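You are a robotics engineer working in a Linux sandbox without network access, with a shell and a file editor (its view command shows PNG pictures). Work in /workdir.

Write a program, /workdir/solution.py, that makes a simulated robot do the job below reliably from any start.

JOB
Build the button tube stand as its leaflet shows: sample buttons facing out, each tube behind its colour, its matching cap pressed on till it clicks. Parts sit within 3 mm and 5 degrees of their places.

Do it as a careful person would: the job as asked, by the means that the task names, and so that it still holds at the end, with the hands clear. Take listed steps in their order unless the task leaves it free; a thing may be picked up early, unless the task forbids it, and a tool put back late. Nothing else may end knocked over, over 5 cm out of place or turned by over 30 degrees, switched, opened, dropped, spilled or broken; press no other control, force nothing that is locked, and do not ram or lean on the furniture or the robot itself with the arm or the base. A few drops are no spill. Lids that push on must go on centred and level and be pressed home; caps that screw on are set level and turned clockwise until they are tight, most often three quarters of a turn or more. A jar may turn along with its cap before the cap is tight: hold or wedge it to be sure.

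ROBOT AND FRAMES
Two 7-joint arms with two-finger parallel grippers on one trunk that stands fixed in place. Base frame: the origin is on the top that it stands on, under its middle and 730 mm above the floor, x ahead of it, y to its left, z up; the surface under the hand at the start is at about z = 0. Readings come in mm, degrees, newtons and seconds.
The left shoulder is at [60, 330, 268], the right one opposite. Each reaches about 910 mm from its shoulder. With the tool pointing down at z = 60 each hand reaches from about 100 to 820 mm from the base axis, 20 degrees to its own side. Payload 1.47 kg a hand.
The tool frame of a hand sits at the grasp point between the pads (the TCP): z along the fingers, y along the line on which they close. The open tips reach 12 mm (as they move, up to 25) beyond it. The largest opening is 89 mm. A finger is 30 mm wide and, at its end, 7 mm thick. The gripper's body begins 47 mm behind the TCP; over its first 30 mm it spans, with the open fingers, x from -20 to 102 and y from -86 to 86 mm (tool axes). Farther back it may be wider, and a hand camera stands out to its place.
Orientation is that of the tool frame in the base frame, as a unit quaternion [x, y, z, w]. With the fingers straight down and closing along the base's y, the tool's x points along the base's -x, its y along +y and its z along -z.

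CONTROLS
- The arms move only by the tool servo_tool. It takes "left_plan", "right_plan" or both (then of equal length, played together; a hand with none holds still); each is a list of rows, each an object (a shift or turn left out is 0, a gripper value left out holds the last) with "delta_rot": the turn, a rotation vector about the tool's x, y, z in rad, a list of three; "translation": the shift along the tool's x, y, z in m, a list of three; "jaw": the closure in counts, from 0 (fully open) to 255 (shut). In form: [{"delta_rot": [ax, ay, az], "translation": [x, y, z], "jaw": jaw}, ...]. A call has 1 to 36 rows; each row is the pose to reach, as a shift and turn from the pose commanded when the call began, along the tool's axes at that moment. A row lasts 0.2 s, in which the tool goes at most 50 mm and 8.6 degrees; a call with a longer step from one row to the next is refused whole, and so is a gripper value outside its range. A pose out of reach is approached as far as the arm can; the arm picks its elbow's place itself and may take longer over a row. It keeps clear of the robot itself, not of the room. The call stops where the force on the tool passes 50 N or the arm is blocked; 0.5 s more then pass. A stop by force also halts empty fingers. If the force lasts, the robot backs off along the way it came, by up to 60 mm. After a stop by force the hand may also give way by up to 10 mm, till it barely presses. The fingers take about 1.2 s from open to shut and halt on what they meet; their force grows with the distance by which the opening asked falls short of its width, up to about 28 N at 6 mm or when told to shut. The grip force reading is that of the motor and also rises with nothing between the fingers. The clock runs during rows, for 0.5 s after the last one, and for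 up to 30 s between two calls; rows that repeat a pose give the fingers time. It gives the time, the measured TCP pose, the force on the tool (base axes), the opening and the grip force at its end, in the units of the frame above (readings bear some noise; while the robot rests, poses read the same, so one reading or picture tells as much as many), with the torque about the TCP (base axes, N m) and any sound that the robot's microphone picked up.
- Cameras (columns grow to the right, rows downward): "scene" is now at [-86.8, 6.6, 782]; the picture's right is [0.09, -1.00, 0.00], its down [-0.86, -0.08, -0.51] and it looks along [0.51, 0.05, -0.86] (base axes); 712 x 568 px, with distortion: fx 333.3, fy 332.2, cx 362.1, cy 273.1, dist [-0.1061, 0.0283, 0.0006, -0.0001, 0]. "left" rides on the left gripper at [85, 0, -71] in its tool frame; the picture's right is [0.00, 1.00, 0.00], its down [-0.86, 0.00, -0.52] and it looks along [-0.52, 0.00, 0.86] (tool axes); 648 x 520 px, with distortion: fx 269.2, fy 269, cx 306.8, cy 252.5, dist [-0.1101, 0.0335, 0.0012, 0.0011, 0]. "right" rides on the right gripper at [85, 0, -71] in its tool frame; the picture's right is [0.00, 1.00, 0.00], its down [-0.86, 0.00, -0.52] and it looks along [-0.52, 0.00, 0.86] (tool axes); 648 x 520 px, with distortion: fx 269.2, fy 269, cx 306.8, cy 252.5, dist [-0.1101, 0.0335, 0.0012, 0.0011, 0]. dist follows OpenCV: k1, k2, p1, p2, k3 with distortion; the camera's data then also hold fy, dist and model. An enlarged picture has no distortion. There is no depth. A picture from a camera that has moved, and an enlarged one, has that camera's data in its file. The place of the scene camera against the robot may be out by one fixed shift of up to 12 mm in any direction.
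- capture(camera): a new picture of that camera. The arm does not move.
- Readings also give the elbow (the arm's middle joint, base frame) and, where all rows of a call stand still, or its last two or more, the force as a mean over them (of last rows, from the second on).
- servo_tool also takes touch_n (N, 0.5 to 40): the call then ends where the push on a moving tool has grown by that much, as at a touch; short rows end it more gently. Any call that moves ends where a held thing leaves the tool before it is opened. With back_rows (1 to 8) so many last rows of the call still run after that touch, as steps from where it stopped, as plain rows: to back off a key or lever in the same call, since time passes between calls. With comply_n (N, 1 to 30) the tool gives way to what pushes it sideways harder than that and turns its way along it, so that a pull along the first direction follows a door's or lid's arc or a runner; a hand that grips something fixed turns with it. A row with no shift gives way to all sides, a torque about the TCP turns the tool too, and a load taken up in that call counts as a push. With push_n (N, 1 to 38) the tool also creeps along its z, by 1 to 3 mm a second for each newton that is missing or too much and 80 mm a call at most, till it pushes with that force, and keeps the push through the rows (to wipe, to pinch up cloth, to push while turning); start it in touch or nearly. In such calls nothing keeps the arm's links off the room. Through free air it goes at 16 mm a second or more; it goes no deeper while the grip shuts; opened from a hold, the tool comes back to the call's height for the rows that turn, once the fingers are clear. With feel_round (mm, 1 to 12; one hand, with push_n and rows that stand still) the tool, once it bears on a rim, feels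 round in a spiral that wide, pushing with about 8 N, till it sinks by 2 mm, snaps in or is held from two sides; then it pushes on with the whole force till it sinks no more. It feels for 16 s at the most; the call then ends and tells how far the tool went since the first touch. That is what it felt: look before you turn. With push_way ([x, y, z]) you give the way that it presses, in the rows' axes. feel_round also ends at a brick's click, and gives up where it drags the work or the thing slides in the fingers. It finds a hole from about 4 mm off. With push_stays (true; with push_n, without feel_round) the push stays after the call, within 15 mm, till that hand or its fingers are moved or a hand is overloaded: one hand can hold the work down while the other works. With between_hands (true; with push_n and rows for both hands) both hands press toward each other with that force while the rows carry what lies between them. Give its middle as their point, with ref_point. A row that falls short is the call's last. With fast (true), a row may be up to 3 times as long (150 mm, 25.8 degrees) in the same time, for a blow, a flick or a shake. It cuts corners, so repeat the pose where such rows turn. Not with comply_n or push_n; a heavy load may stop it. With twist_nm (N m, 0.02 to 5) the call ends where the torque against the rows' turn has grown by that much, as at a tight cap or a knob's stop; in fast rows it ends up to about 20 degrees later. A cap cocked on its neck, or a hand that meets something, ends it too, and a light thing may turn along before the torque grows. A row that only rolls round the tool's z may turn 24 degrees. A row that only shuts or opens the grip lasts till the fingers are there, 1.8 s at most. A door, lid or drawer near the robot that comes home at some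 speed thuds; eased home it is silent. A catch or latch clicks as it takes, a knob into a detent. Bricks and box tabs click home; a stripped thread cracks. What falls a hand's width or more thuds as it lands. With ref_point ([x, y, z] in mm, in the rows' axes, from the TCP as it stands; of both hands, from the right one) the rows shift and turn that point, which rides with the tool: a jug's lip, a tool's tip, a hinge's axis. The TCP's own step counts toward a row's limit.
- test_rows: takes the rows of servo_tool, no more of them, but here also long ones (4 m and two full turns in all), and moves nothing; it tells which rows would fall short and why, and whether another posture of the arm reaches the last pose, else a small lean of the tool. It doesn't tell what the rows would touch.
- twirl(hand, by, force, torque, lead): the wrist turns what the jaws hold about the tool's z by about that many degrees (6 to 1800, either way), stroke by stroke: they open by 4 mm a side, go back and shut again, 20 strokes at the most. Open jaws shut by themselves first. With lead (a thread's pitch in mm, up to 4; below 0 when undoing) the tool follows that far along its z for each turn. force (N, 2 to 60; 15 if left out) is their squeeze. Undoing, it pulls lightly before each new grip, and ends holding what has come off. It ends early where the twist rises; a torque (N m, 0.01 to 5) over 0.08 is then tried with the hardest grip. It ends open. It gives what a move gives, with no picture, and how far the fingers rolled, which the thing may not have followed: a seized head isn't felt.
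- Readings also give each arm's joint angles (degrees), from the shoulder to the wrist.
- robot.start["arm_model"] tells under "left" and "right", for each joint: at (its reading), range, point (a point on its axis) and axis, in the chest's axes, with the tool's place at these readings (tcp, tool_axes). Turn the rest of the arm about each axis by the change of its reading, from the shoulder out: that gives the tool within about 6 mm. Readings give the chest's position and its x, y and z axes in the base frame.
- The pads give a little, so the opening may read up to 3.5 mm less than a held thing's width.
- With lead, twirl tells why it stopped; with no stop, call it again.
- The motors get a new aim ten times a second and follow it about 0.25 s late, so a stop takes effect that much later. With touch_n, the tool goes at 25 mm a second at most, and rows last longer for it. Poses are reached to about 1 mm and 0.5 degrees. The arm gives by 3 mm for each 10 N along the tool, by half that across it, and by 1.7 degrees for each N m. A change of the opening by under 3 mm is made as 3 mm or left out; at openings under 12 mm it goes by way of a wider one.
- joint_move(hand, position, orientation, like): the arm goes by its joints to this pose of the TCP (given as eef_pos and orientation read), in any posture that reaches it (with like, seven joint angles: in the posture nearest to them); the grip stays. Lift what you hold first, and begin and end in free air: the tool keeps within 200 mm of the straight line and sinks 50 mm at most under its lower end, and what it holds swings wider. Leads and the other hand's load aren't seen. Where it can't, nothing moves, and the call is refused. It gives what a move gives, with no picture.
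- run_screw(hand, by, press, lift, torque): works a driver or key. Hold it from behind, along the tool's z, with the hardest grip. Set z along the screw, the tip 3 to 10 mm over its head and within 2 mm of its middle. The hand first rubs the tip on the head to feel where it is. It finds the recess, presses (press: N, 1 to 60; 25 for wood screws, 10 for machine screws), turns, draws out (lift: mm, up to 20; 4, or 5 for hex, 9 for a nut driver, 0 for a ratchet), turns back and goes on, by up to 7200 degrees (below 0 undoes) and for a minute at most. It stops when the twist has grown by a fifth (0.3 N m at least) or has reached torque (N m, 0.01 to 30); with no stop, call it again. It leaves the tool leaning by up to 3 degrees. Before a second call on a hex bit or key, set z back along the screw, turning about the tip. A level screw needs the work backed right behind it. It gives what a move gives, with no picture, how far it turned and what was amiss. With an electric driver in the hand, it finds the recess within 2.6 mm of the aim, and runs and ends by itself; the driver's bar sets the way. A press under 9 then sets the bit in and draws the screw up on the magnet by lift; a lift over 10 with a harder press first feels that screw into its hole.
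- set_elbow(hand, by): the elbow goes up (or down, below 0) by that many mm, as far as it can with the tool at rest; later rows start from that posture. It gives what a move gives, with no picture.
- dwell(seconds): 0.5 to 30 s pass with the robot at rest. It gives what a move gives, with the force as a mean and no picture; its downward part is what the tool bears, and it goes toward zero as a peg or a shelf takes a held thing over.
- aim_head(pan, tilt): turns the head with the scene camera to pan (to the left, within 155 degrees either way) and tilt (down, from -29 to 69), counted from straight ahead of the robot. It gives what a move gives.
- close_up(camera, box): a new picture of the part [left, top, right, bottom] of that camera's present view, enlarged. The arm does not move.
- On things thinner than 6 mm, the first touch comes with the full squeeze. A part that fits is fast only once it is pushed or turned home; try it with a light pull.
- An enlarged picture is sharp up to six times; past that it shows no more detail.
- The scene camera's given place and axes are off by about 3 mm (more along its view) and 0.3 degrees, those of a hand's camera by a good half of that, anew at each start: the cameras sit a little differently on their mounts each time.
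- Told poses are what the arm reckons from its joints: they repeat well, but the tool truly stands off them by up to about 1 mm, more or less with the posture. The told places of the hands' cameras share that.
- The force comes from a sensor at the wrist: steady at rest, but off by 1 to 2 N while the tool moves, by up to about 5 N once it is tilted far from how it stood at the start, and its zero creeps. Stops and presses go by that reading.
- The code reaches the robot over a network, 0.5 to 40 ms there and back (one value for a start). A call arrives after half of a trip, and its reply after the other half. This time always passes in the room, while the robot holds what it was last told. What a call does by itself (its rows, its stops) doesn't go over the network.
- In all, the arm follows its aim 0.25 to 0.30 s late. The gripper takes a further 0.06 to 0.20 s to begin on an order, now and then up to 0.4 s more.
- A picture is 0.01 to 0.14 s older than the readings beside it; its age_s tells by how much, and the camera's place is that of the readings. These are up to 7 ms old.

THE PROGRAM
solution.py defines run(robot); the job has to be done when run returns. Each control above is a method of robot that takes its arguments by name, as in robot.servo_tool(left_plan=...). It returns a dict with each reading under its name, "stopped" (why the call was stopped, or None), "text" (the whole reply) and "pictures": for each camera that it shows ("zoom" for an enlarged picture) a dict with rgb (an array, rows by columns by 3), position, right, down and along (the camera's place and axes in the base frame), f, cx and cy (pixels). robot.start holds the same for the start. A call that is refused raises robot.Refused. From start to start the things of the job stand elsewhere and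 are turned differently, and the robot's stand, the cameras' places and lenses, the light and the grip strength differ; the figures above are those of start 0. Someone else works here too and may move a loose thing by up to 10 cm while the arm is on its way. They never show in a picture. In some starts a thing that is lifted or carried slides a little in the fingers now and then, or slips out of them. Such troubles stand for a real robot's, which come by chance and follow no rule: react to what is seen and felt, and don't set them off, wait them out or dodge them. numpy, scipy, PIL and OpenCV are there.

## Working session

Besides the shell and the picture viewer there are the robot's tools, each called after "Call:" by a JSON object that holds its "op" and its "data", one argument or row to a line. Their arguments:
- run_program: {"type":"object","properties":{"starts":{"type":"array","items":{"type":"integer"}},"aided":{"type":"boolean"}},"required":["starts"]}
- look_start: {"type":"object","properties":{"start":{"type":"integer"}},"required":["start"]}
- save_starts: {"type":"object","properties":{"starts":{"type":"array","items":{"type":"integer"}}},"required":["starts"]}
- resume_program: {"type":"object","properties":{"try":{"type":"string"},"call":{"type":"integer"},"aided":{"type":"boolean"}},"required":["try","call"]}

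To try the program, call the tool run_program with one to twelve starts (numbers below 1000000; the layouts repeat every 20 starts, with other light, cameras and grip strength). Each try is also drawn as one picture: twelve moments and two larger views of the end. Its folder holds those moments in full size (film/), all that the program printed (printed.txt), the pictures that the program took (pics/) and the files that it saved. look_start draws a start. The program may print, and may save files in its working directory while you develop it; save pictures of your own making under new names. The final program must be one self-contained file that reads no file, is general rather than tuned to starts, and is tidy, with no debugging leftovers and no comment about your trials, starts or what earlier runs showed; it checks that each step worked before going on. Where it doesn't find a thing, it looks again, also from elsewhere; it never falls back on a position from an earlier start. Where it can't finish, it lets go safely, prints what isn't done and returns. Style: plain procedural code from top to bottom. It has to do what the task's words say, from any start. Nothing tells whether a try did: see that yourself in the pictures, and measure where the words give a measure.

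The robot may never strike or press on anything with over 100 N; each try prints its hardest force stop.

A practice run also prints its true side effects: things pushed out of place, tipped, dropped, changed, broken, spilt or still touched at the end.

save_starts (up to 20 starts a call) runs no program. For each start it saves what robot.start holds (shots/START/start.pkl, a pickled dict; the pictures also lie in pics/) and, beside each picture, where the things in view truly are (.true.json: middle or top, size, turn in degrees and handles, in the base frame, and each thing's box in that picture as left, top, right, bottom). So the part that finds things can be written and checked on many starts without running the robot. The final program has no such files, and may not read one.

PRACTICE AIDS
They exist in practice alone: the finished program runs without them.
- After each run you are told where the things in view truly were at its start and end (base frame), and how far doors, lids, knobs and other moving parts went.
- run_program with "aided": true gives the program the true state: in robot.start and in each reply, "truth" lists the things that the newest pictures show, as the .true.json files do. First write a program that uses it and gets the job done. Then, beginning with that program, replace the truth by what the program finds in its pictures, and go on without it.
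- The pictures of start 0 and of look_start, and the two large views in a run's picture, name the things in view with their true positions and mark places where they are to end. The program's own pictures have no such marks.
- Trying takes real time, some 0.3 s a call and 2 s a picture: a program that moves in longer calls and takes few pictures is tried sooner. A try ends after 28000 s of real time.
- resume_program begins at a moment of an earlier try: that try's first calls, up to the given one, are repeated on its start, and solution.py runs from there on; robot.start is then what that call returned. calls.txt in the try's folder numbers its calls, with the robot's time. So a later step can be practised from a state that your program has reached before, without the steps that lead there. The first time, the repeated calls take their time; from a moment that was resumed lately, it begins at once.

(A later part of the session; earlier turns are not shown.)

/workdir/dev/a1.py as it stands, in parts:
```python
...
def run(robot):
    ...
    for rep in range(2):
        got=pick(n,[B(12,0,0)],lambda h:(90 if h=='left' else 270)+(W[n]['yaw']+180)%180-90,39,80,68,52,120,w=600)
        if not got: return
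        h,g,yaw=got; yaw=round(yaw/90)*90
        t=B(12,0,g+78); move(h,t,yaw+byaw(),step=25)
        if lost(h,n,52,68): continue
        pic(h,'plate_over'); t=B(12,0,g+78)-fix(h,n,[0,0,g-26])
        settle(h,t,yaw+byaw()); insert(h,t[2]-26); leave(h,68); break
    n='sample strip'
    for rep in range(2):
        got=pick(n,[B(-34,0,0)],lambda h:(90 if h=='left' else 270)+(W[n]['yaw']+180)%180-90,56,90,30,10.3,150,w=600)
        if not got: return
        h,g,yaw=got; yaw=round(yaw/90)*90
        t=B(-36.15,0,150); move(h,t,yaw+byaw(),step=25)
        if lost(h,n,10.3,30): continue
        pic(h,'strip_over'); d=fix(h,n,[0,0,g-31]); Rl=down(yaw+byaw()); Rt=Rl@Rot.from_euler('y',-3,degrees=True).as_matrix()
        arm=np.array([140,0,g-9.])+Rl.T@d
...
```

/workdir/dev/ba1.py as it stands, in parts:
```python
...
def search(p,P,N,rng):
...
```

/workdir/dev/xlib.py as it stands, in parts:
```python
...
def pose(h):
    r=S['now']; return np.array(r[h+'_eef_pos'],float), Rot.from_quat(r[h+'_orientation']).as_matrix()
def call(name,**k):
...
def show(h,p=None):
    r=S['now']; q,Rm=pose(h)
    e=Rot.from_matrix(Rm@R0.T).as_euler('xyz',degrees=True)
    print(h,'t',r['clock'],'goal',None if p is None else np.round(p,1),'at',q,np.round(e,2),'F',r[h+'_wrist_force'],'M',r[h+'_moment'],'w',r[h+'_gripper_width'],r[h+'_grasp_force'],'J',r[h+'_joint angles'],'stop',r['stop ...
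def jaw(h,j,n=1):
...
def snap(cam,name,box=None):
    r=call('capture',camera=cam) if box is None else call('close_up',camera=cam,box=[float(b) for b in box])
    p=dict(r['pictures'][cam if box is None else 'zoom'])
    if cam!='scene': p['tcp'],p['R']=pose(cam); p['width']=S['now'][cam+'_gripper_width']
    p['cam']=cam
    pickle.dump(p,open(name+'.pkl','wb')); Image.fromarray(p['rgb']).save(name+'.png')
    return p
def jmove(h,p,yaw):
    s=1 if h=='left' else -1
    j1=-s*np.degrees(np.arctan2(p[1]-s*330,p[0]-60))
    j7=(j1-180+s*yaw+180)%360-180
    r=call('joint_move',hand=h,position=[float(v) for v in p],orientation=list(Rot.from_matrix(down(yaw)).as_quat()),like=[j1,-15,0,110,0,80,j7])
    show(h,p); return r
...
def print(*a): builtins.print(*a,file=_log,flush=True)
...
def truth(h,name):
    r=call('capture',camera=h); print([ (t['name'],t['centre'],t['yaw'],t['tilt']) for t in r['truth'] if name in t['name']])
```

View /workdir/v.png

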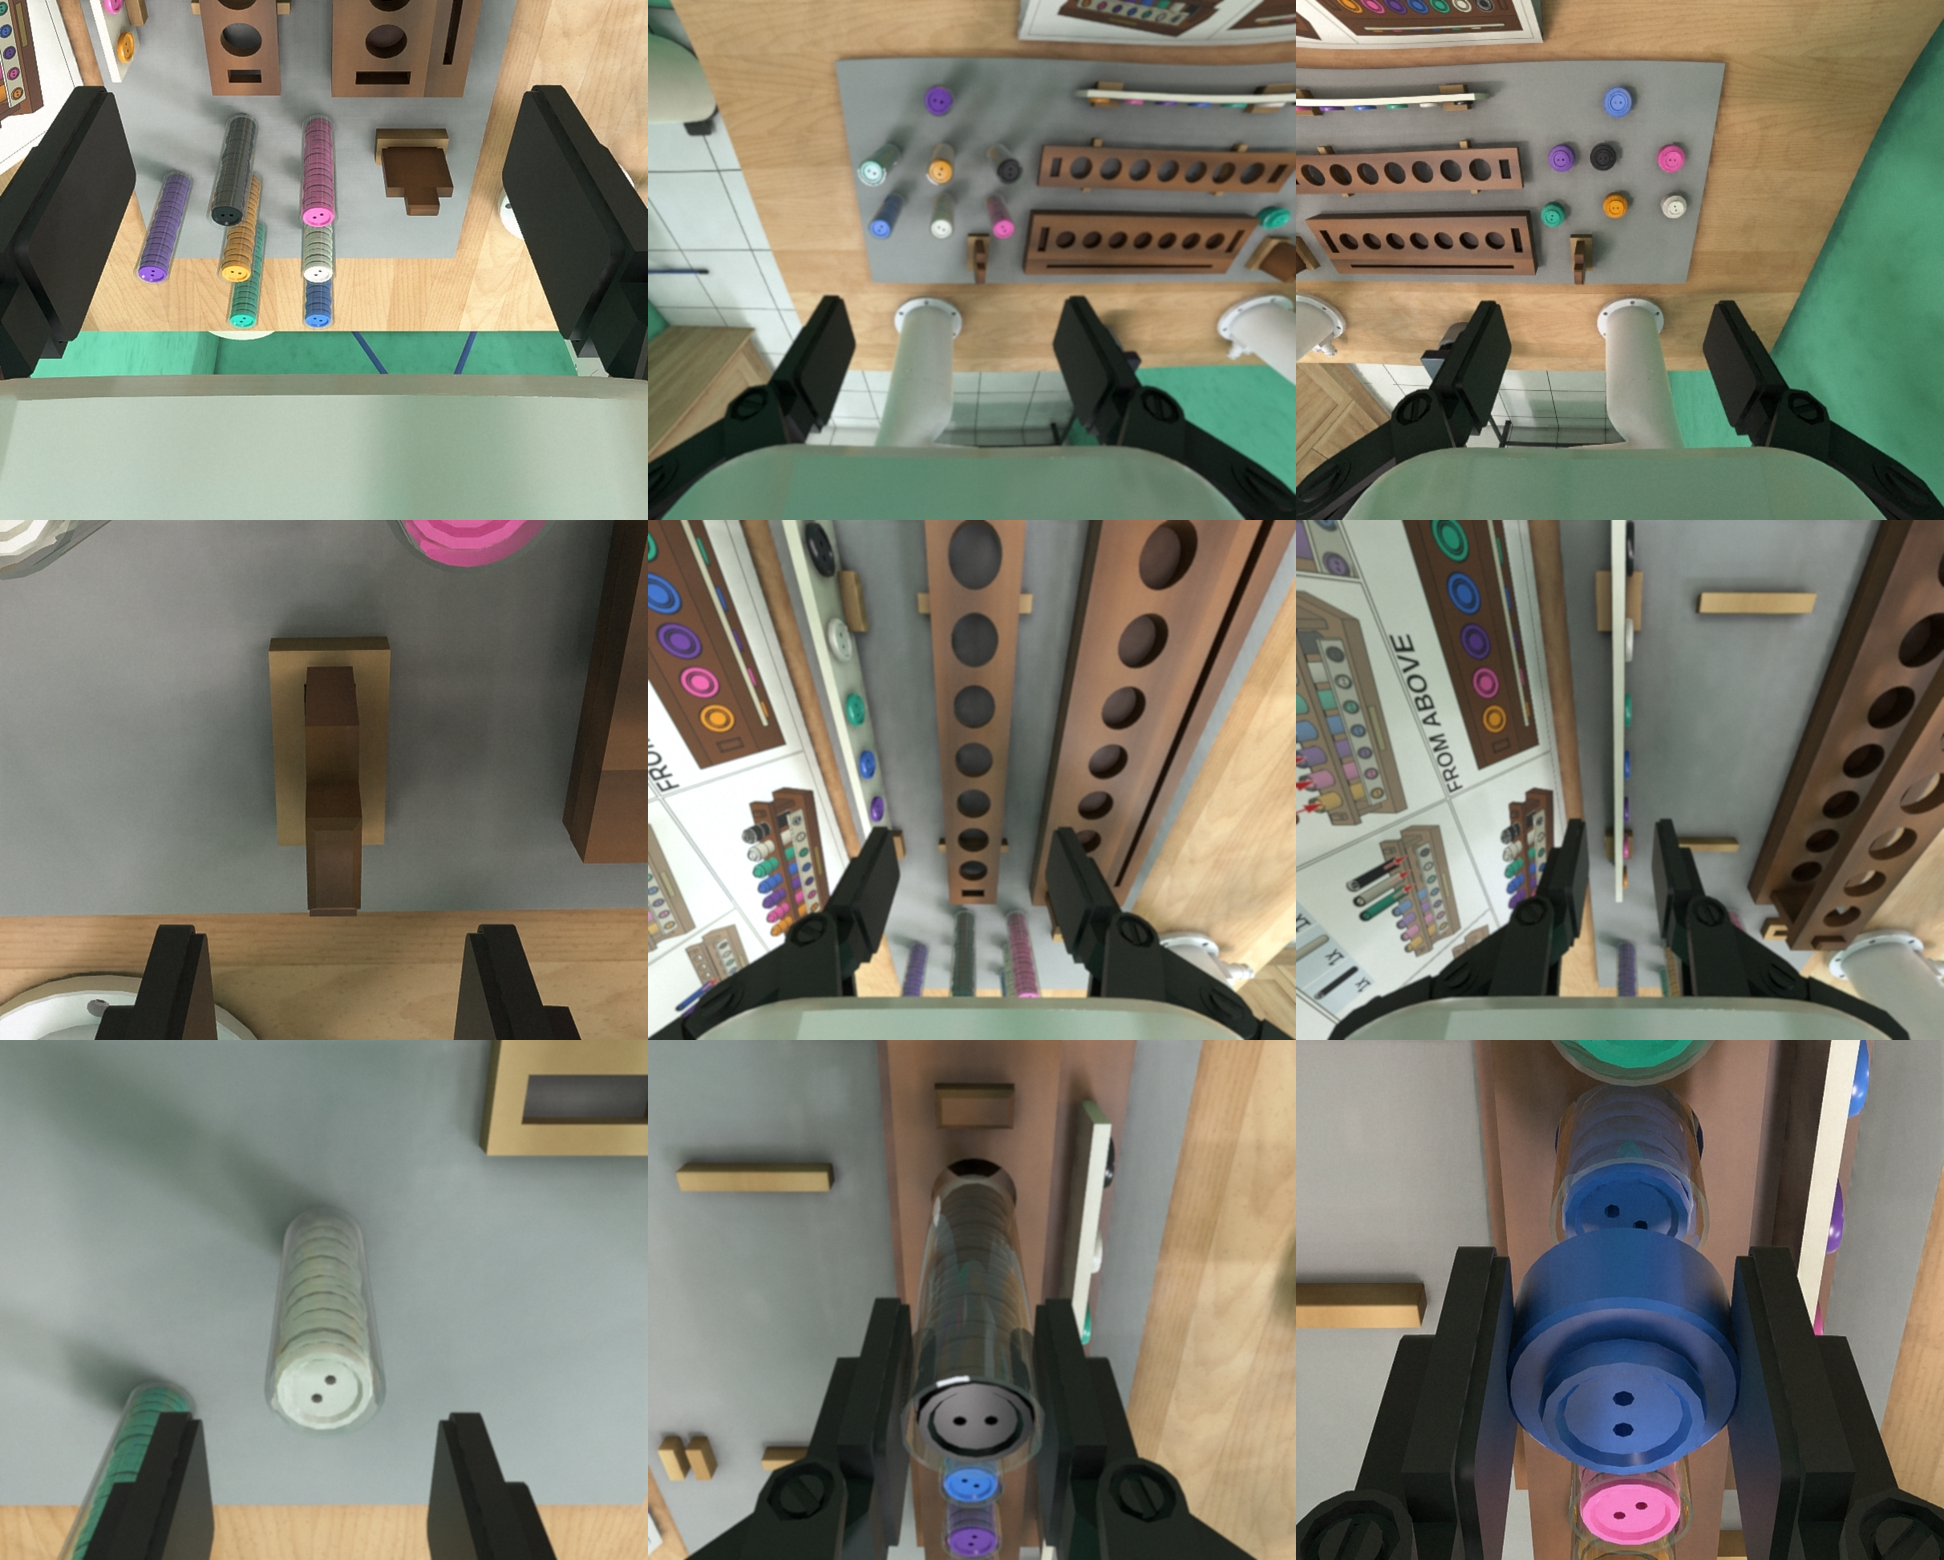

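```bash
mkdir -p /workdir/src; cd /workdir; cat > src/p0_head.py <<'E'
"""Builds the button tube stand as its leaflet shows.

Every part is found by matching a solid model of it to the camera pictures, taken
with a grip that is clear of its neighbours, measured again in the hand beside its
place, set in by touch and checked. Lengths are in mm, angles in degrees; a pose is
a 4 x 4 matrix in the base frame.
"""
from functools import lru_cache
from types import SimpleNamespace

import cv2
import numpy as np
from scipy.ndimage import gaussian_filter1d
from scipy.optimize import linear_sum_assignment
from scipy.spatial.transform import Rotation

# The kit. A part's x points to the back of the stand, its y to the left, its z up.
COLOURS = ("blue", "purple", "pink", "orange", "black", "white", "teal")  # leaflet order
HUES = {"blue": 218, "purple": 266, "pink": 326, "orange": 36, "teal": 165}
MAT = 9.0  # height of the mat
ROW = np.arange(-120.0, 121.0, 40.0)  # y of the wells, the holes and the sample buttons
SIZES = {"base": (100, 344, 24), "end": (50, 12, 71), "plate": (52, 344, 10),
         "strip": (6, 280, 44), "tube": (28, 28, 90), "cap": (33, 33, 20)}

# The robot.
SIDE = {"left": 1, "right": -1}
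OTHER = {"left": "right", "right": "left"}
CAMERA_PLACE = np.array([85.0, 0.0, -71.0])  # in the tool frame
CAMERA_AXES = np.array([[0, 1, 0], [-0.8559, 0, -0.5171], [-0.5171, 0, 0.8559]])
TRAVEL = 150.0  # an empty hand this high passes over the whole kit

E
cat > src/p1_geom.py <<'E'

# ---------------------------------------------------------------- geometry

def spin(axis, degrees):
    return Rotation.from_euler(axis, degrees, degrees=True).as_matrix()


def pose_at(position=(0, 0, 0), rotation=np.eye(3)):
    pose = np.eye(4)
    pose[:3, :3], pose[:3, 3] = rotation, position
    return pose


def shifted(pose, shift):
    return pose_at(pose[:3, 3] + shift, pose[:3, :3])


def carry_points(pose, points):
    return np.asarray(points, float) @ pose[:3, :3].T + pose[:3, 3]


def unit(vectors):
    return vectors / (np.linalg.norm(vectors, axis=-1, keepdims=True) + 1e-9)


def lean(pose, up=1):
    """The angle by which a pose's z is off the vertical (up=-1: off straight down)."""
    return np.degrees(np.arccos(np.clip(up * pose[2, 2], -1, 1)))


def oblong(x, y, at=(0, 0)):
    return np.array([[1, 1], [-1, 1], [-1, -1], [1, -1]]) * [x / 2, y / 2] + at


def circle(diameter, corners, at=(0, 0)):
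    angles = np.arange(corners) * 2 * np.pi / corners
    return np.c_[np.cos(angles), np.sin(angles)] * diameter / 2 + at


def spread_over(length, step):
    count = max(1, round(length / step))
    return (np.arange(count) + 0.5) * length / count


def prism(outline, low, high, step, frame=np.eye(4), hole=False):
    """A convex solid as its faces (normal, offset) and points on its edges.

    An edge point holds its place, its direction, the normals of its two faces and
    the way out of the solid. A hole has only its upper rim, with one face.
    """
    corners = np.c_[outline, np.zeros(len(outline))]
    runs = np.roll(corners, -1, 0) - corners
    up = np.array([0.0, 0.0, 1.0])
    sides = np.cross(unit(runs), up)
    edges = []
    for corner, run, side, before in zip(corners, runs, sides, np.roll(sides, 1, 0)):
        way = unit(run)
        for along in spread_over(np.linalg.norm(run), step):
            point = corner + along * way
            if hole:
                edges.append([point + high * up, way, up, 0 * up, -side])
            else:
                edges.append([point + high * up, way, up, side, side + up])
                edges.append([point + low * up, way, -up, side, side - up])
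        if not hole:
            edges += [[corner + (low + z) * up, up, before, side, before + side]
                      for z in spread_over(high - low, step)]
    edges = np.array(edges) @ frame[:3, :3].T
    edges[:, 0] += frame[:3, 3]
    normals = np.vstack([sides, up, -up]) @ frame[:3, :3].T
    offsets = np.r_[(sides * corners).sum(1), high, -low] + normals @ frame[:3, 3]
    return edges, None if hole else (normals, offsets)


def joined(pieces):
    return SimpleNamespace(edges=np.vstack([edges for edges, _ in pieces]),
                           solids=[solid for _, solid in pieces if solid])


@lru_cache(None)
def model(kind, fine=True):
    """The solid model of a part about its middle; the coarse one serves for searching."""
    x, y, z = SIZES[kind]
    step = (8 if y > 100 else 2.5) * (1 if fine else 3)
    corners = 24 if fine else 8 if y > 100 else 12

    def solid(outline, low, high, frame=np.eye(4)):
        return prism(outline, low, high, step, frame)

    def rim(outline, height, frame=np.eye(4)):
        return prism(outline, 0, height, step, frame, hole=True)

    if kind == "base":
        holes = [circle(29.6, corners, (12, at)) for at in ROW] + [oblong(6.7, 280.9, (-34, 0))]
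        holes += [oblong(40.6, 12.6, (12, at)) for at in (-153, 153)]
        return joined([solid(oblong(x, y), -12, 12)] + [rim(hole, 12) for hole in holes])
    if kind == "plate":
        holes = [circle(29.6, corners, (0, at)) for at in ROW]
        holes += [oblong(24.6, 12.6, (0, at)) for at in (-153, 153)]
        faces = (np.eye(4), pose_at(rotation=spin("y", 180)))
        return joined([solid(oblong(x, y), -5, 5)] + [rim(hole, 5, face) for hole in holes for face in faces])
    if kind == "end":
        return joined([solid(oblong(x, y), -23, 17), solid(oblong(40, y), -35.5, -23),
                       solid(oblong(24, y), 17, 33.5)])
    if kind == "strip":
        front = pose_at((0, 0, 5), spin("y", -90))
        buttons = [circle(20, corners, (0, at)) for at in ROW]
        return joined([solid(oblong(x, y), -22, 22)]
                      + [solid(button, 3, 7, front) if fine else rim(button, 5, front) for button in buttons])
    if kind == "tube":
        return joined([solid(circle(22, corners), -42, 43)])
    return joined([solid(circle(33, corners), -10, 6)] + [solid(circle(22, corners), 6, 11)] * fine)


def hand_blocks(opening):
    """Blocks (x, y and z ranges in the tool frame) that hold the hand's side at +y."""
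    pad, tip = opening / 2, np.interp(opening, [0, 26, 47, 68, 89], [24, 24, 22.8, 18.8, 11.7])
    return [((-15, 15), (pad, pad + 7), (tip - 18, tip)),
            ((-15, 15), (pad, pad + 12.5), (tip - 41, tip - 18)),
            ((-18, 18), (pad, pad + 17), (tip - 53, tip - 39)),
            ((-18, 18), (pad / 2, pad + 36), (-47, tip - 53)),
            ((-22, 22), (0, 86), (-77, -46)),
            ((0, 104), (0, 25), (-77, -46)),
            ((-45, 45), (0, 86), (-260, -77))]


def block_model(blocks, step):
    return joined([prism(oblong(np.ptp(x), np.ptp(y), (np.mean(x), side * np.mean(y))), *z, step)
                   for x, y, z in blocks for side in (1, -1)])


def moved_solids(shape, pose, grow=0.0):
    return [(normals @ pose[:3, :3].T, offsets + grow + normals @ pose[:3, :3].T @ pose[:3, 3])
            for normals, offsets in shape.solids]


def hidden(eye, points, solids):
    """Which points lie in or behind one of the solids, as seen from the eye."""
    result = np.zeros(len(points), bool)
    for normals, offsets in solids:
        speed = (points - eye) @ normals.T
        when = (offsets - normals @ eye) / np.where(speed == 0, 1e-9, speed)
        enter = np.where(speed < 0, when, 0).max(1)
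        result |= enter < np.where(speed < 0, 1, np.minimum(when, 1)).min(1)
    return result

E
cat > src/p2_view.py <<'E'

# ---------------------------------------------------------------- pictures

def view_of(picture, tool=None, mount=CAMERA_PLACE, opening=0):
    """A picture with its camera; a hand's camera is placed from the tool's position."""
    u, _, v = np.linalg.svd(np.array([picture[key] for key in ("right", "down", "along")], float))
    view = SimpleNamespace(
        axes=u @ v, eye=np.array(picture["position"], float), tool=None, hand=[], looks={},
        focal=np.array([picture["f"], picture.get("fy", picture["f"])]),
        centre=np.array([picture["cx"], picture["cy"]]), lens=np.array(picture.get("dist", [0.0] * 5), float),
        rgb=cv2.GaussianBlur(np.asarray(picture["rgb"], np.float32), (0, 0), 0.8))
    rows, columns = view.rgb.shape[:2]
    grid = np.dstack(np.meshgrid(np.arange(1.5, columns, 4), np.arange(1.5, rows, 4)))
    view.rays = rays(view, grid.reshape(-1, 2))
    view.grid = grid.shape[:2]
    if tool is not None:
        view.tool = pose_at(tool[:3, 3], view.axes.T @ CAMERA_AXES)
        view.eye = carry_points(view.tool, mount)
        blocks = hand_blocks(opening)[:4] + [((-22, 38), (0, 86), (-77, -46))]
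        view.hand = moved_solids(block_model(blocks, 50), view.tool, 1.0)
    view.open = ~covered(view, view.hand)
    smooth = view.rgb[view.open]
    grey = smooth[np.ptp(smooth, axis=1) < 0.25 * smooth.max(1)]
    view.grey = np.median(grey if len(grey) > 500 else smooth, axis=0)
    return view


def project(view, points):
    seen = (points - view.eye) @ view.axes.T
    flat = seen[..., :2] / np.maximum(seen[..., 2:], 1)
    if view.lens.any():
        k1, k2, p1, p2, k3 = view.lens
        square = np.minimum((flat * flat).sum(-1, keepdims=True), 9)
        sideways = 2 * (flat @ [p2, p1])[..., None]
        flat = flat * (1 + square * (k1 + square * (k2 + square * k3)) + sideways) + square * [p2, p1]
    return flat * view.focal + view.centre


def rays(view, pixels):
    lens = np.array([[view.focal[0], 0, view.centre[0]], [0, view.focal[1], view.centre[1]], [0, 0, 1]])
    flat = cv2.undistortPointsIter(pixels[:, None].astype(float), lens, view.lens, None, None, (1, 12, 0))[:, 0]
    return unit(np.c_[flat, np.ones(len(flat))] @ view.axes)


def covered(view, solids):
    """The pixels that show one of the solids."""
    mask = hidden(view.eye, view.eye + 2000 * view.rays, solids).reshape(view.grid)
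    return cv2.resize(mask.astype(np.float32), view.rgb.shape[1::-1]) > 0.3


def pixels_of(view, points):
    """Row and column of each point, and whether the picture shows that place."""
    column, row = np.moveaxis(np.rint(project(view, points)), -1, 0)
    rows, columns = view.open.shape
    at = np.clip(row, 0, rows - 1).astype(int), np.clip(column, 0, columns - 1).astype(int)
    return at, (row == at[0]) & (column == at[1]) & view.open[at]


def ramp(value, zero, one):
    return np.clip((value - zero) / (one - zero), 0, 1)


def likeness(view, colour):
    """How much each pixel looks like that colour (0 to 1), judged against the grey mat."""
    if colour not in view.looks:
        hue, strength, light = cv2.split(cv2.cvtColor((view.rgb / view.grey).astype(np.float32), cv2.COLOR_RGB2HSV))
        off = np.abs((hue - HUES.get(colour, 20) + 180) % 360 - 180)
        if colour == "white":
            like = ramp(light, 0.85, 1.4) * ramp(strength, 0.3, 0.18)
        elif colour == "black":
            like = ramp(light, 0.9, 0.55) * ramp(strength * light, 0.2, 0.12)
        elif colour == "brown":
            like = ramp(off, 22, 12) * ramp(strength, 0.15, 0.28) * ramp(light, 1.9, 1.3)
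        elif colour == "orange":
            like = ramp(off, 20, 10) * ramp(strength, 0.35, 0.58) * ramp(light, 0.45, 0.8)
        else:
            like = ramp(off, 30, 18) * ramp(strength, 0.1, 0.28) * ramp(light, 0.15, 0.3)
        view.looks[colour] = like
    return view.looks[colour]


# ---------------------------------------------------------------- matching models to pictures

def outline_score(shape, poses, view, like, reach):
    """For each pose: is the part's colour just inside its outline, and another just outside?"""
    point, way, first, second, out = np.moveaxis(shape.edges, 1, 0)
    eyes = np.einsum("nji,nj->ni", poses[:, :3, :3], view.eye - poses[:, :3, 3])
    pose, edge = np.nonzero((eyes @ first.T > (first * point).sum(1)) != (eyes @ second.T > (second * point).sum(1)))
    across = unit(np.cross(way[edge], point[edge] - eyes[pose]))
    across *= reach * np.sign(np.einsum("ni,ni->n", across, out[edge]))[:, None]
    turns = poses[pose, :3, :3]
    places = np.einsum("nij,nj->ni", turns, point[edge]) + poses[pose, :3, 3]
    across = np.einsum("nij,nj->ni", turns, across)
    (inner, inner_seen), (outer, outer_seen) = pixels_of(view, places - across), pixels_of(view, places + across)
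    inside, outside = view.rgb[inner], view.rgb[outer]
    contrast = ramp(np.abs(inside - outside).sum(1) / (inside + outside + 10).sum(1), 0.02, 0.14)
    seen = inner_seen & outer_seen
    merit = like[inner] * (0.2 + 0.8 * contrast) * (1 - 0.3 * like[outer])
    return np.bincount(pose, merit * seen, len(poses)), np.bincount(pose, 0.4 + 0.6 * seen, len(poses))


def jostled(poses, slack, axes, dice):
    """The poses, each shifted and turned at random by about slack (x, y, z, turns about them)."""
    noise = dice.normal(size=(len(poses), 6)) * slack
    result = poses.copy()
    result[:, :3, 3] += noise[:, :3] @ axes.T
    result[:, :3, :3] = Rotation.from_rotvec(noise[:, 3:] @ axes.T, degrees=True).as_matrix() @ poses[:, :3, :3]
    return result


def best_match(kind, guesses, views, likes, slack, axes=np.eye(3)):
    """Breeds the guessed poses toward the one that fits the pictures best: (pose, score)."""
    dice = np.random.default_rng(0)
    poses = guesses
    for reach, scale in ((4, 1), (4, 0.8), (3, 0.6), (3, 0.45), (2.5, 0.3), (2, 0.2), (1.5, 0.12), (1.5, 0)):
        sums = [outline_score(model(kind, False), poses, view, like, reach) for view, like in zip(views, likes)]
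        total, count = np.sum(sums, axis=0)
        scores = total / count
        poses = poses[np.argsort(-scores)[:max(8, int(50 * scale))]]
        young = jostled(np.repeat(poses, 400 // len(poses), 0), np.multiply(slack, scale), axes, dice)
        poses = np.concatenate([poses, young])
    return poses[0], scores.max()


def edge_offsets(shape, pose, view, others, reach):
    """Visible edge points, the way across each, how far off the picture's edge lies, and its weight."""
    point, way, first, second, _ = np.moveaxis(shape.edges @ pose[:3, :3].T, 1, 0)
    point = point + pose[:3, 3]
    sight = unit(view.eye - point)
    faces = [(normal * sight).sum(1) > 0 for normal in (first, second)]
    keep = np.where((first * second).sum(1) > 0.8, faces[0] != faces[1], faces[0] | faces[1])
    keep &= ~hidden(view.eye, point, moved_solids(shape, pose, -0.2) + others)
    point, across = point[keep], unit(np.cross(way, sight))[keep]
    pixel = np.linalg.norm(point - view.eye, axis=1) / view.focal[0]
    steps = np.linspace(-1, 1, 31)
    span = np.maximum(reach, 3 * pixel)
    track = project(view, point[:, None] + (span[:, None] * steps)[..., None] * across[:, None]).astype(np.float32)
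    keep = ((track > 1) & (track < np.subtract(view.rgb.shape[1::-1], 2))).all((1, 2))
    if not keep.any():
        return point[keep], across[keep], span[keep], span[keep]
    point, across, pixel, span, track = point[keep], across[keep], pixel[keep], span[keep], track[keep]
    colours = cv2.remap(view.rgb, track, None, cv2.INTER_CUBIC)
    slope = np.linalg.norm(gaussian_filter1d(colours, 1.2, axis=1, order=1, mode="nearest"), axis=2)
    slope *= (15 * pixel / span / (colours.mean((1, 2)) + 15))[:, None]
    peaks = (slope[:, 1:-1] > slope[:, :-2]) & (slope[:, 1:-1] >= slope[:, 2:])
    merit = peaks * np.sqrt(slope[:, 1:-1]) * np.exp(-1.5 * steps[1:-1] ** 2)
    best, index = merit.argmax(1) + 1, np.arange(len(point))
    before, top, after = (slope[index, best + k] for k in (-1, 0, 1))
    offset = span * (steps[best] + np.clip((before - after) / np.minimum(before - 2 * top + after, -1e-9), -1, 1) / 30)
    weight = peaks.any(1) * ramp(top, 0.015, 0.08) / (0.3 + pixel) ** 2
    return point, across, offset, weight


def fit(shape, pose, views, others, slack, axes=np.eye(3), prior=None, reaches=(2.5, 1.8, 1.2, 0.8, 0.8)):
    """Moves a model onto the edges in the pictures, held to the prior by slack."""
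    prior = pose if prior is None else prior
    both = np.kron(np.eye(2), axes)
    pull = both @ np.diag((np.maximum(slack, 1e-3) * np.repeat([1, np.pi / 180], 3)) ** -2.0) @ both.T
    for reach in reaches:
        found = [edge_offsets(shape, pose, view, others + view.hand, reach) for view in views]
        point, across, offset, weight = (np.concatenate(column) for column in zip(*found))
        slopes = np.c_[across, np.cross(point - pose[:3, 3], across)]
        back = np.r_[prior[:3, 3] - pose[:3, 3], Rotation.from_matrix(prior[:3, :3] @ pose[:3, :3].T).as_rotvec()]
        change = np.zeros(6)
        for tolerance in (reach, reach / 2, reach / 4, reach / 4):
            trust = slopes.T * weight / (1 + ((offset - slopes @ change) / tolerance) ** 2) / 4
            change = np.linalg.solve(trust @ slopes + pull, trust @ offset + pull @ back)
        pose = pose_at(pose[:3, 3] + change[:3], Rotation.from_rotvec(change[3:]).as_matrix() @ pose[:3, :3])
    return pose

E
cat > dev/h.py <<'E'
import pickle,glob,sys,time,json,os,re
src=''.join(open(f).read() for f in sorted(glob.glob('/workdir/src/p*.py')))
exec(compile(src,'/tmp/all.py','exec')); open('/tmp/all.py','w').write(src)
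from PIL import Image
np.set_printoptions(precision=2,suppress=True,linewidth=200)
def load(f): return pickle.load(open(f,'rb'))
def start(s): return load(f'/workdir/shots/{s}/start.pkl')
def tool_in(st,h): return pose_at(st[h+'_eef_pos'],Rotation.from_quat(st[h+'_orientation']).as_matrix())
def draw(view,items,scale=1,box=None):
    im=np.clip(view.rgb,0,255).astype(np.uint8); im=cv2.resize(im,None,fx=scale,fy=scale,interpolation=cv2.INTER_CUBIC)
    for shape,pose,*o in items:
        P,a,off,w=edge_offsets(shape,pose,view,(o[0] if o else []),1.0)
        for u in (project(view,P)+.5)*scale-.5: cv2.circle(im,tuple(int(v) for v in np.rint(u*8)),8,(0,255,0),-1,cv2.LINE_AA,3)
    if box is not None: im=im[box[1]*scale:box[3]*scale,box[0]*scale:box[2]*scale]
    return im
def mont(ims,cols,out='/workdir/v.png'):
    W=max(i.shape[1] for i in ims);H=max(i.shape[0] for i in ims); M=np.zeros((H*((len(ims)+cols-1)//cols),W*cols,3),np.uint8)
    for k,i in enumerate(ims): M[(k//cols)*H:(k//cols)*H+i.shape[0],(k%cols)*W:(k%cols)*W+i.shape[1]]=i
    Image.fromarray(M).save(out)
def eul(p): return Rotation.from_matrix(p[:3,:3]).as_euler('xyz',degrees=True)
E
cat > dev/t1.py <<'E'
from h import *
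ims=[];D=[];RES={}
for s in range(40):
  st=start(s)
  for h in SIDE:
    v=view_of(st['pictures'][h],tool_in(st,h),opening=st[h+'_gripper_width']); v.hand=[]
    sh=block_model(hand_blocks(st[h+'_gripper_width'])[:1],1.5)
    P,w,a,b,o=np.moveaxis(sh.edges,1,0); e=CAMERA_PLACE-P
    keep=(((a*e).sum(1)>0)!=((b*e).sum(1)>0))&(P[:,2]>-4); sh.edges=sh.edges[keep]
    p=fit(sh,v.tool,[v],[],[3,3,3,0,0,0],v.tool[:3,:3],reaches=(5,4,3,2,1.2,.8))
    d=(p[:3,3]-v.tool[:3,3])@v.tool[:3,:3]; D.append(d)
    P,ac,off,w=edge_offsets(sh,p,v,[],1.5); q=carry_points(np.linalg.inv(p),P); al=ac@p[:3,:3]
    for qq,aa,oo in zip(q,al,off):
        key=(round(qq[0]) if abs(abs(qq[0])-15)<.01 else None, round(abs(qq[1])-44.4) if min(abs(abs(qq[1])-st[h+'_gripper_width']/2-k) for k in(0,7))<.01 else None, 'tip' if qq[2]>11.6 else None)
        out=np.array([qq[0]/15,np.sign(qq[1])*(abs(qq[1])-47.9)/3.5,1 if qq[2]>11.6 else 0]); out[np.abs(out)<.99]=0
        RES.setdefault(key,[]).append(oo*np.sign(aa@out))
    if len(ims)<6: ims.append(draw(v,[(sh,p)],3,(150,260,470,380)))
D=np.array(D); print(D.mean(0),D.std(0),np.abs(D).max(0))
for k,r in RES.items(): print(k,len(r),np.percentile(r,[10,50,90]))
mont(ims,2)
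E
cd dev; python3 t1.py
```

```text
[ 0.69 -0.17 -1.32] [1.29 0.96 1.8 ] [3.34 2.03 5.27]
(15, 7, None) 1704 [-0.05  0.12  0.27]
(None, 0, 'tip') 3200 [-0.21  0.03  0.18]
(-15, 0, None) 1704 [-0.17 -0.01  0.12]
(15, None, 'tip') 800 [-0.91 -0.43 -0.14]
```

View /workdir/v.png

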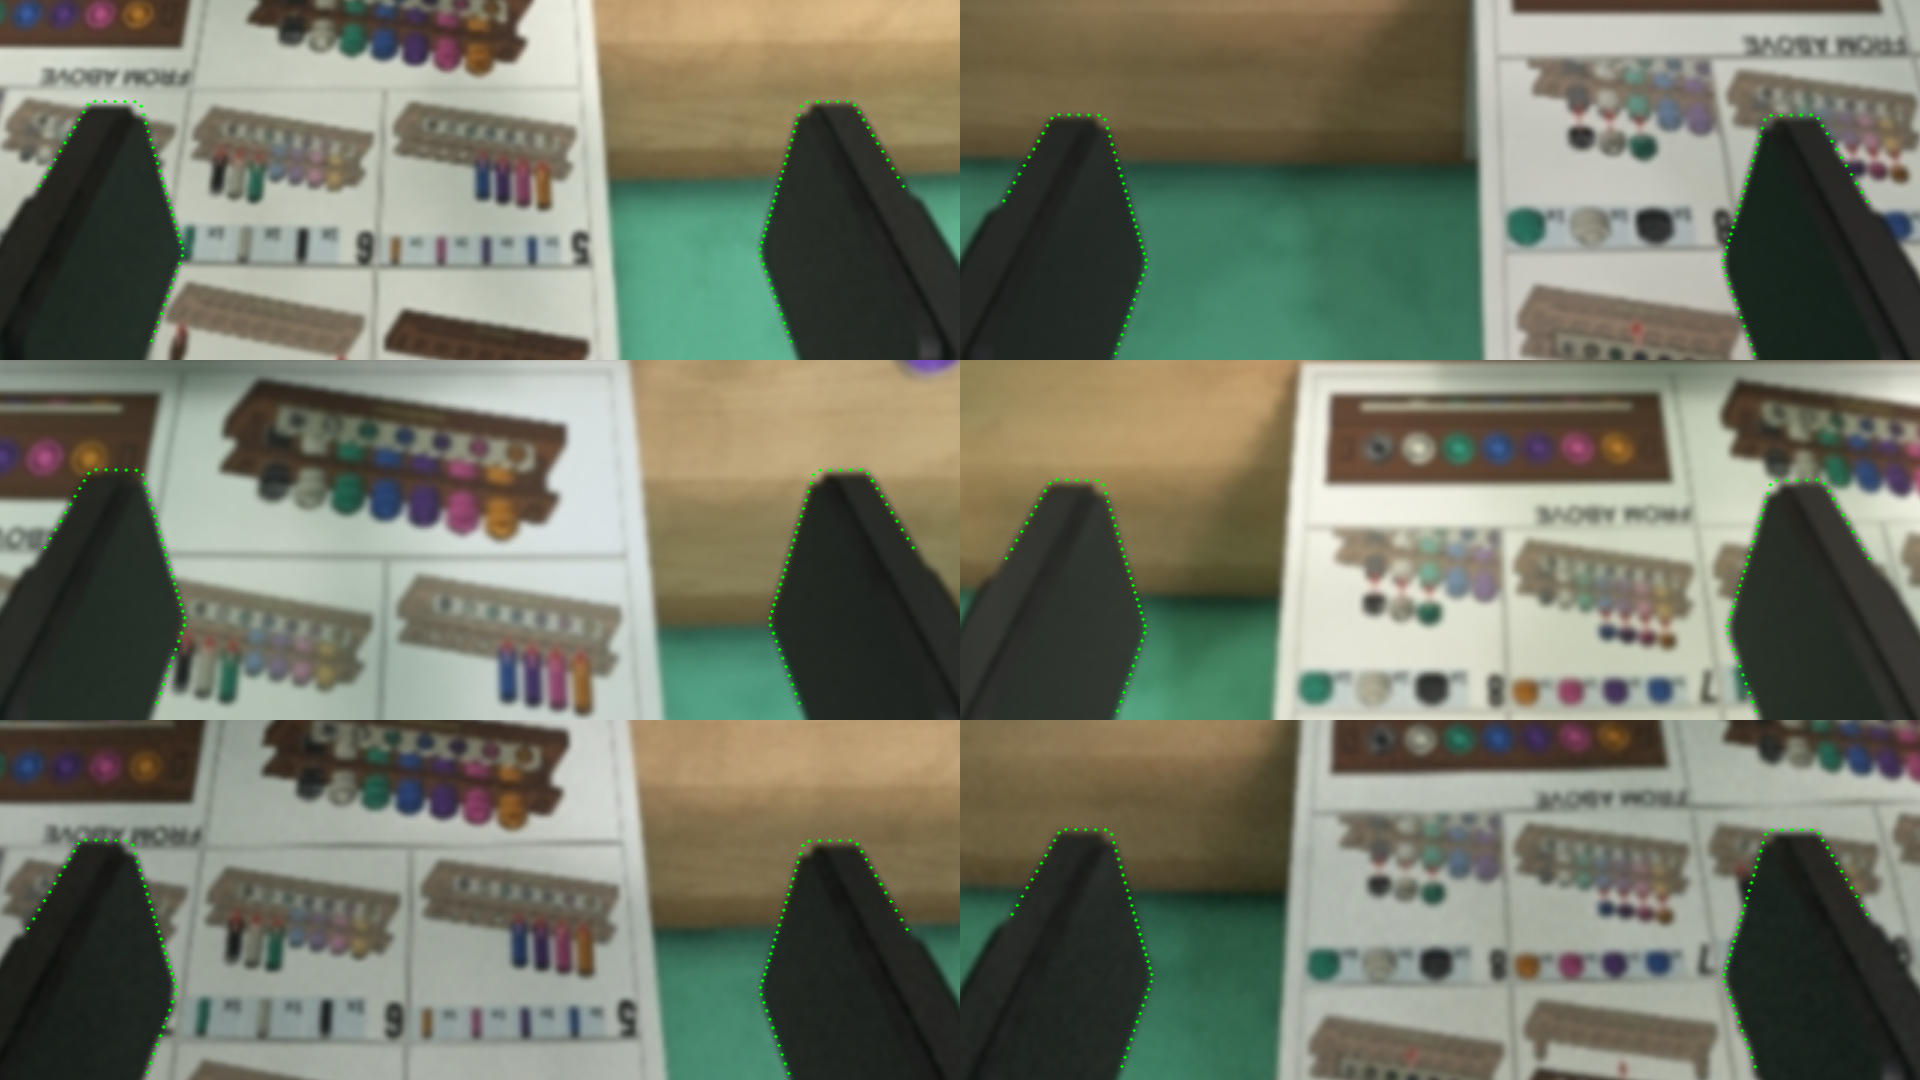

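```bash
cd /workdir; cat >> dev/h.py <<'E'
def finger_mount(v,opening):
    v.hand=[]
    sh=block_model(hand_blocks(opening)[:1],1.5)
    P,w,a,b,o=np.moveaxis(sh.edges,1,0); e=CAMERA_PLACE-P
    keep=(((a*e).sum(1)>0)!=((b*e).sum(1)>0))&(P[:,2]>-4); sh.edges=sh.edges[keep]
    p=fit(sh,v.tool,[v],[],[3,3,3,0,0,0],v.tool[:3,:3],reaches=(5,4,3,2,1.2,.8))
    return CAMERA_PLACE-(p[:3,3]-v.tool[:3,3])@v.tool[:3,:3]
_m={}
BIAS=np.array([.7,0,-1.3])
def mounts(s):
    if s not in _m:
        st=start(s); _m[s]={h:finger_mount(view_of(st['pictures'][h],tool_in(st,h),opening=st[h+'_gripper_width']),st[h+'_gripper_width'])+BIAS for h in SIDE}
    return _m[s]
def snum(f): return int(re.search(r'start(\d+)',f)[1])
def pview(f,cal=True):
    p=load(f)
    if p['cam']=='scene': v=view_of(p)
    else: v=view_of(p,pose_at(p['tcp'],p['R']),mounts(snum(f))[p['cam']] if cal else CAMERA_PLACE,p['width'])
    v.truth=p.get('truth'); v.cam=p['cam']; v.width=p.get('width'); return v
def tpose(t): return pose_at(t['centre'],spin('z',t['yaw']+90))
def files(k,runs='01[12]'): return sorted(glob.glob(f'/workdir/runs/{runs}_start*/*{k}*.pkl'))
E
cat > dev/t2.py <<'E'
from h import *
for k in ['002_survey','003_survey','holed_plate_hover']:
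  for cal in (False,True):
    E=[]
    for f in files(k):
        v=pview(f,cal); t=shifted(tpose(v.truth['holed plate']),0)
        p=fit(model('plate'),t,[v],[],[5,5,5,0,0,1],reaches=(4,3,2,1.2,.8))
        E.append(np.r_[(p[:3,3]-t[:3,3])@v.tool[:3,:3],eul(p)[2]])
    E=np.array(E); print(k,cal,'mean',E.mean(0),'sd',E.std(0),'max',np.abs(E-E.mean(0)).max(0))
E
cd dev; time python3 t2.py
```

```text
002_survey False mean [ 0.27 -0.61  0.2   0.06] sd [1.62 0.74 0.9  0.12] max [2.96 1.74 1.57 0.27]
002_survey True mean [ 0.43 -0.28  0.26  0.06] sd [1.02 0.23 0.68 0.12] max [2.34 0.36 1.11 0.25]
003_survey False mean [-0.23 -0.55 -0.34 -0.01] sd [2.09 1.2  1.19 0.12] max [4.82 2.07 2.9  0.3 ]
003_survey True mean [ 0.44 -0.55 -0.18 -0.  ] sd [0.98 0.45 0.54 0.12] max [2.43 0.82 0.95 0.31]
holed_plate_hover False mean [-0.18 -0.6  -0.06 -0.02] sd [1.37 0.91 1.43 0.17] max [2.46 2.29 3.56 0.39]
holed_plate_hover True mean [ 0.02 -0.02  0.12 -0.02] sd [0.5  0.34 0.29 0.17] max [1.19 0.67 0.55 0.4 ]
real	0m9.222s
user	0m9.245s
sys	0m0.176s
```

```bash
cd /workdir; cat > dev/t3.py <<'E'
from h import *
ims=[]
def ov(f,n,kind,sh=(0,0,0),scale=1,box=None,pose=None):
    v=pview(f); t=shifted(tpose(v.truth[n]),sh) if pose is None else pose
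    p=fit(model(kind),t,[v],[],[2,2,0,0,0,.5 if kind in('end','strip') else 0],reaches=(1.5,1.2,.8,.8))
    print(f[-30:],p[:3,3]-t[:3,3]); ims.append(draw(v,[(model(kind),p)],scale,box))
F=lambda k,s=3: files(k,'012')[[snum(f) for f in files(k,'012')].index(s)]
ov(F('end0_hover'),'end0','end',(0,0,-.5),2,(170,100,494,420))
ov(F('end1_over'),'end1','end',(0,0,0),2,(170,100,494,420))
v=view_of(p:=load('../runs/004_start0/f0.pkl'),pose_at(p['tcp'],p['R']),mounts(0)[p['cam']],88); t=pose_at((220,245,44.5)); ims.append(draw(v,[(model('end'),t)],6,(360,120,468,226)))
ov(F('pink_button_tube_hover'),'pink button tube','tube',(0,0,0),2,(170,130,494,450))
ov(F('pink_tube_cap_hover'),'pink tube cap','cap',(0,0,0),4,(243,180,405,340))
ov(F('sample_strip_hover'),'sample strip','strip',(2,0,0),2,(170,60,494,380))
mont(ims,3)
E
cd dev; python3 t3.py
```

```text
/012_start3/004_end0_hover.pkl [-0.47  0.35  0.  ]
s/012_start3/007_end1_over.pkl [ 0.05 -0.74 -0.  ]
017_pink_button_tube_hover.pkl [-0.41 -0.36  0.  ]
t3/031_pink_tube_cap_hover.pkl [ 0.06  0.06 -0.  ]
rt3/010_sample_strip_hover.pkl [-0.56  0.22  0.  ]
```

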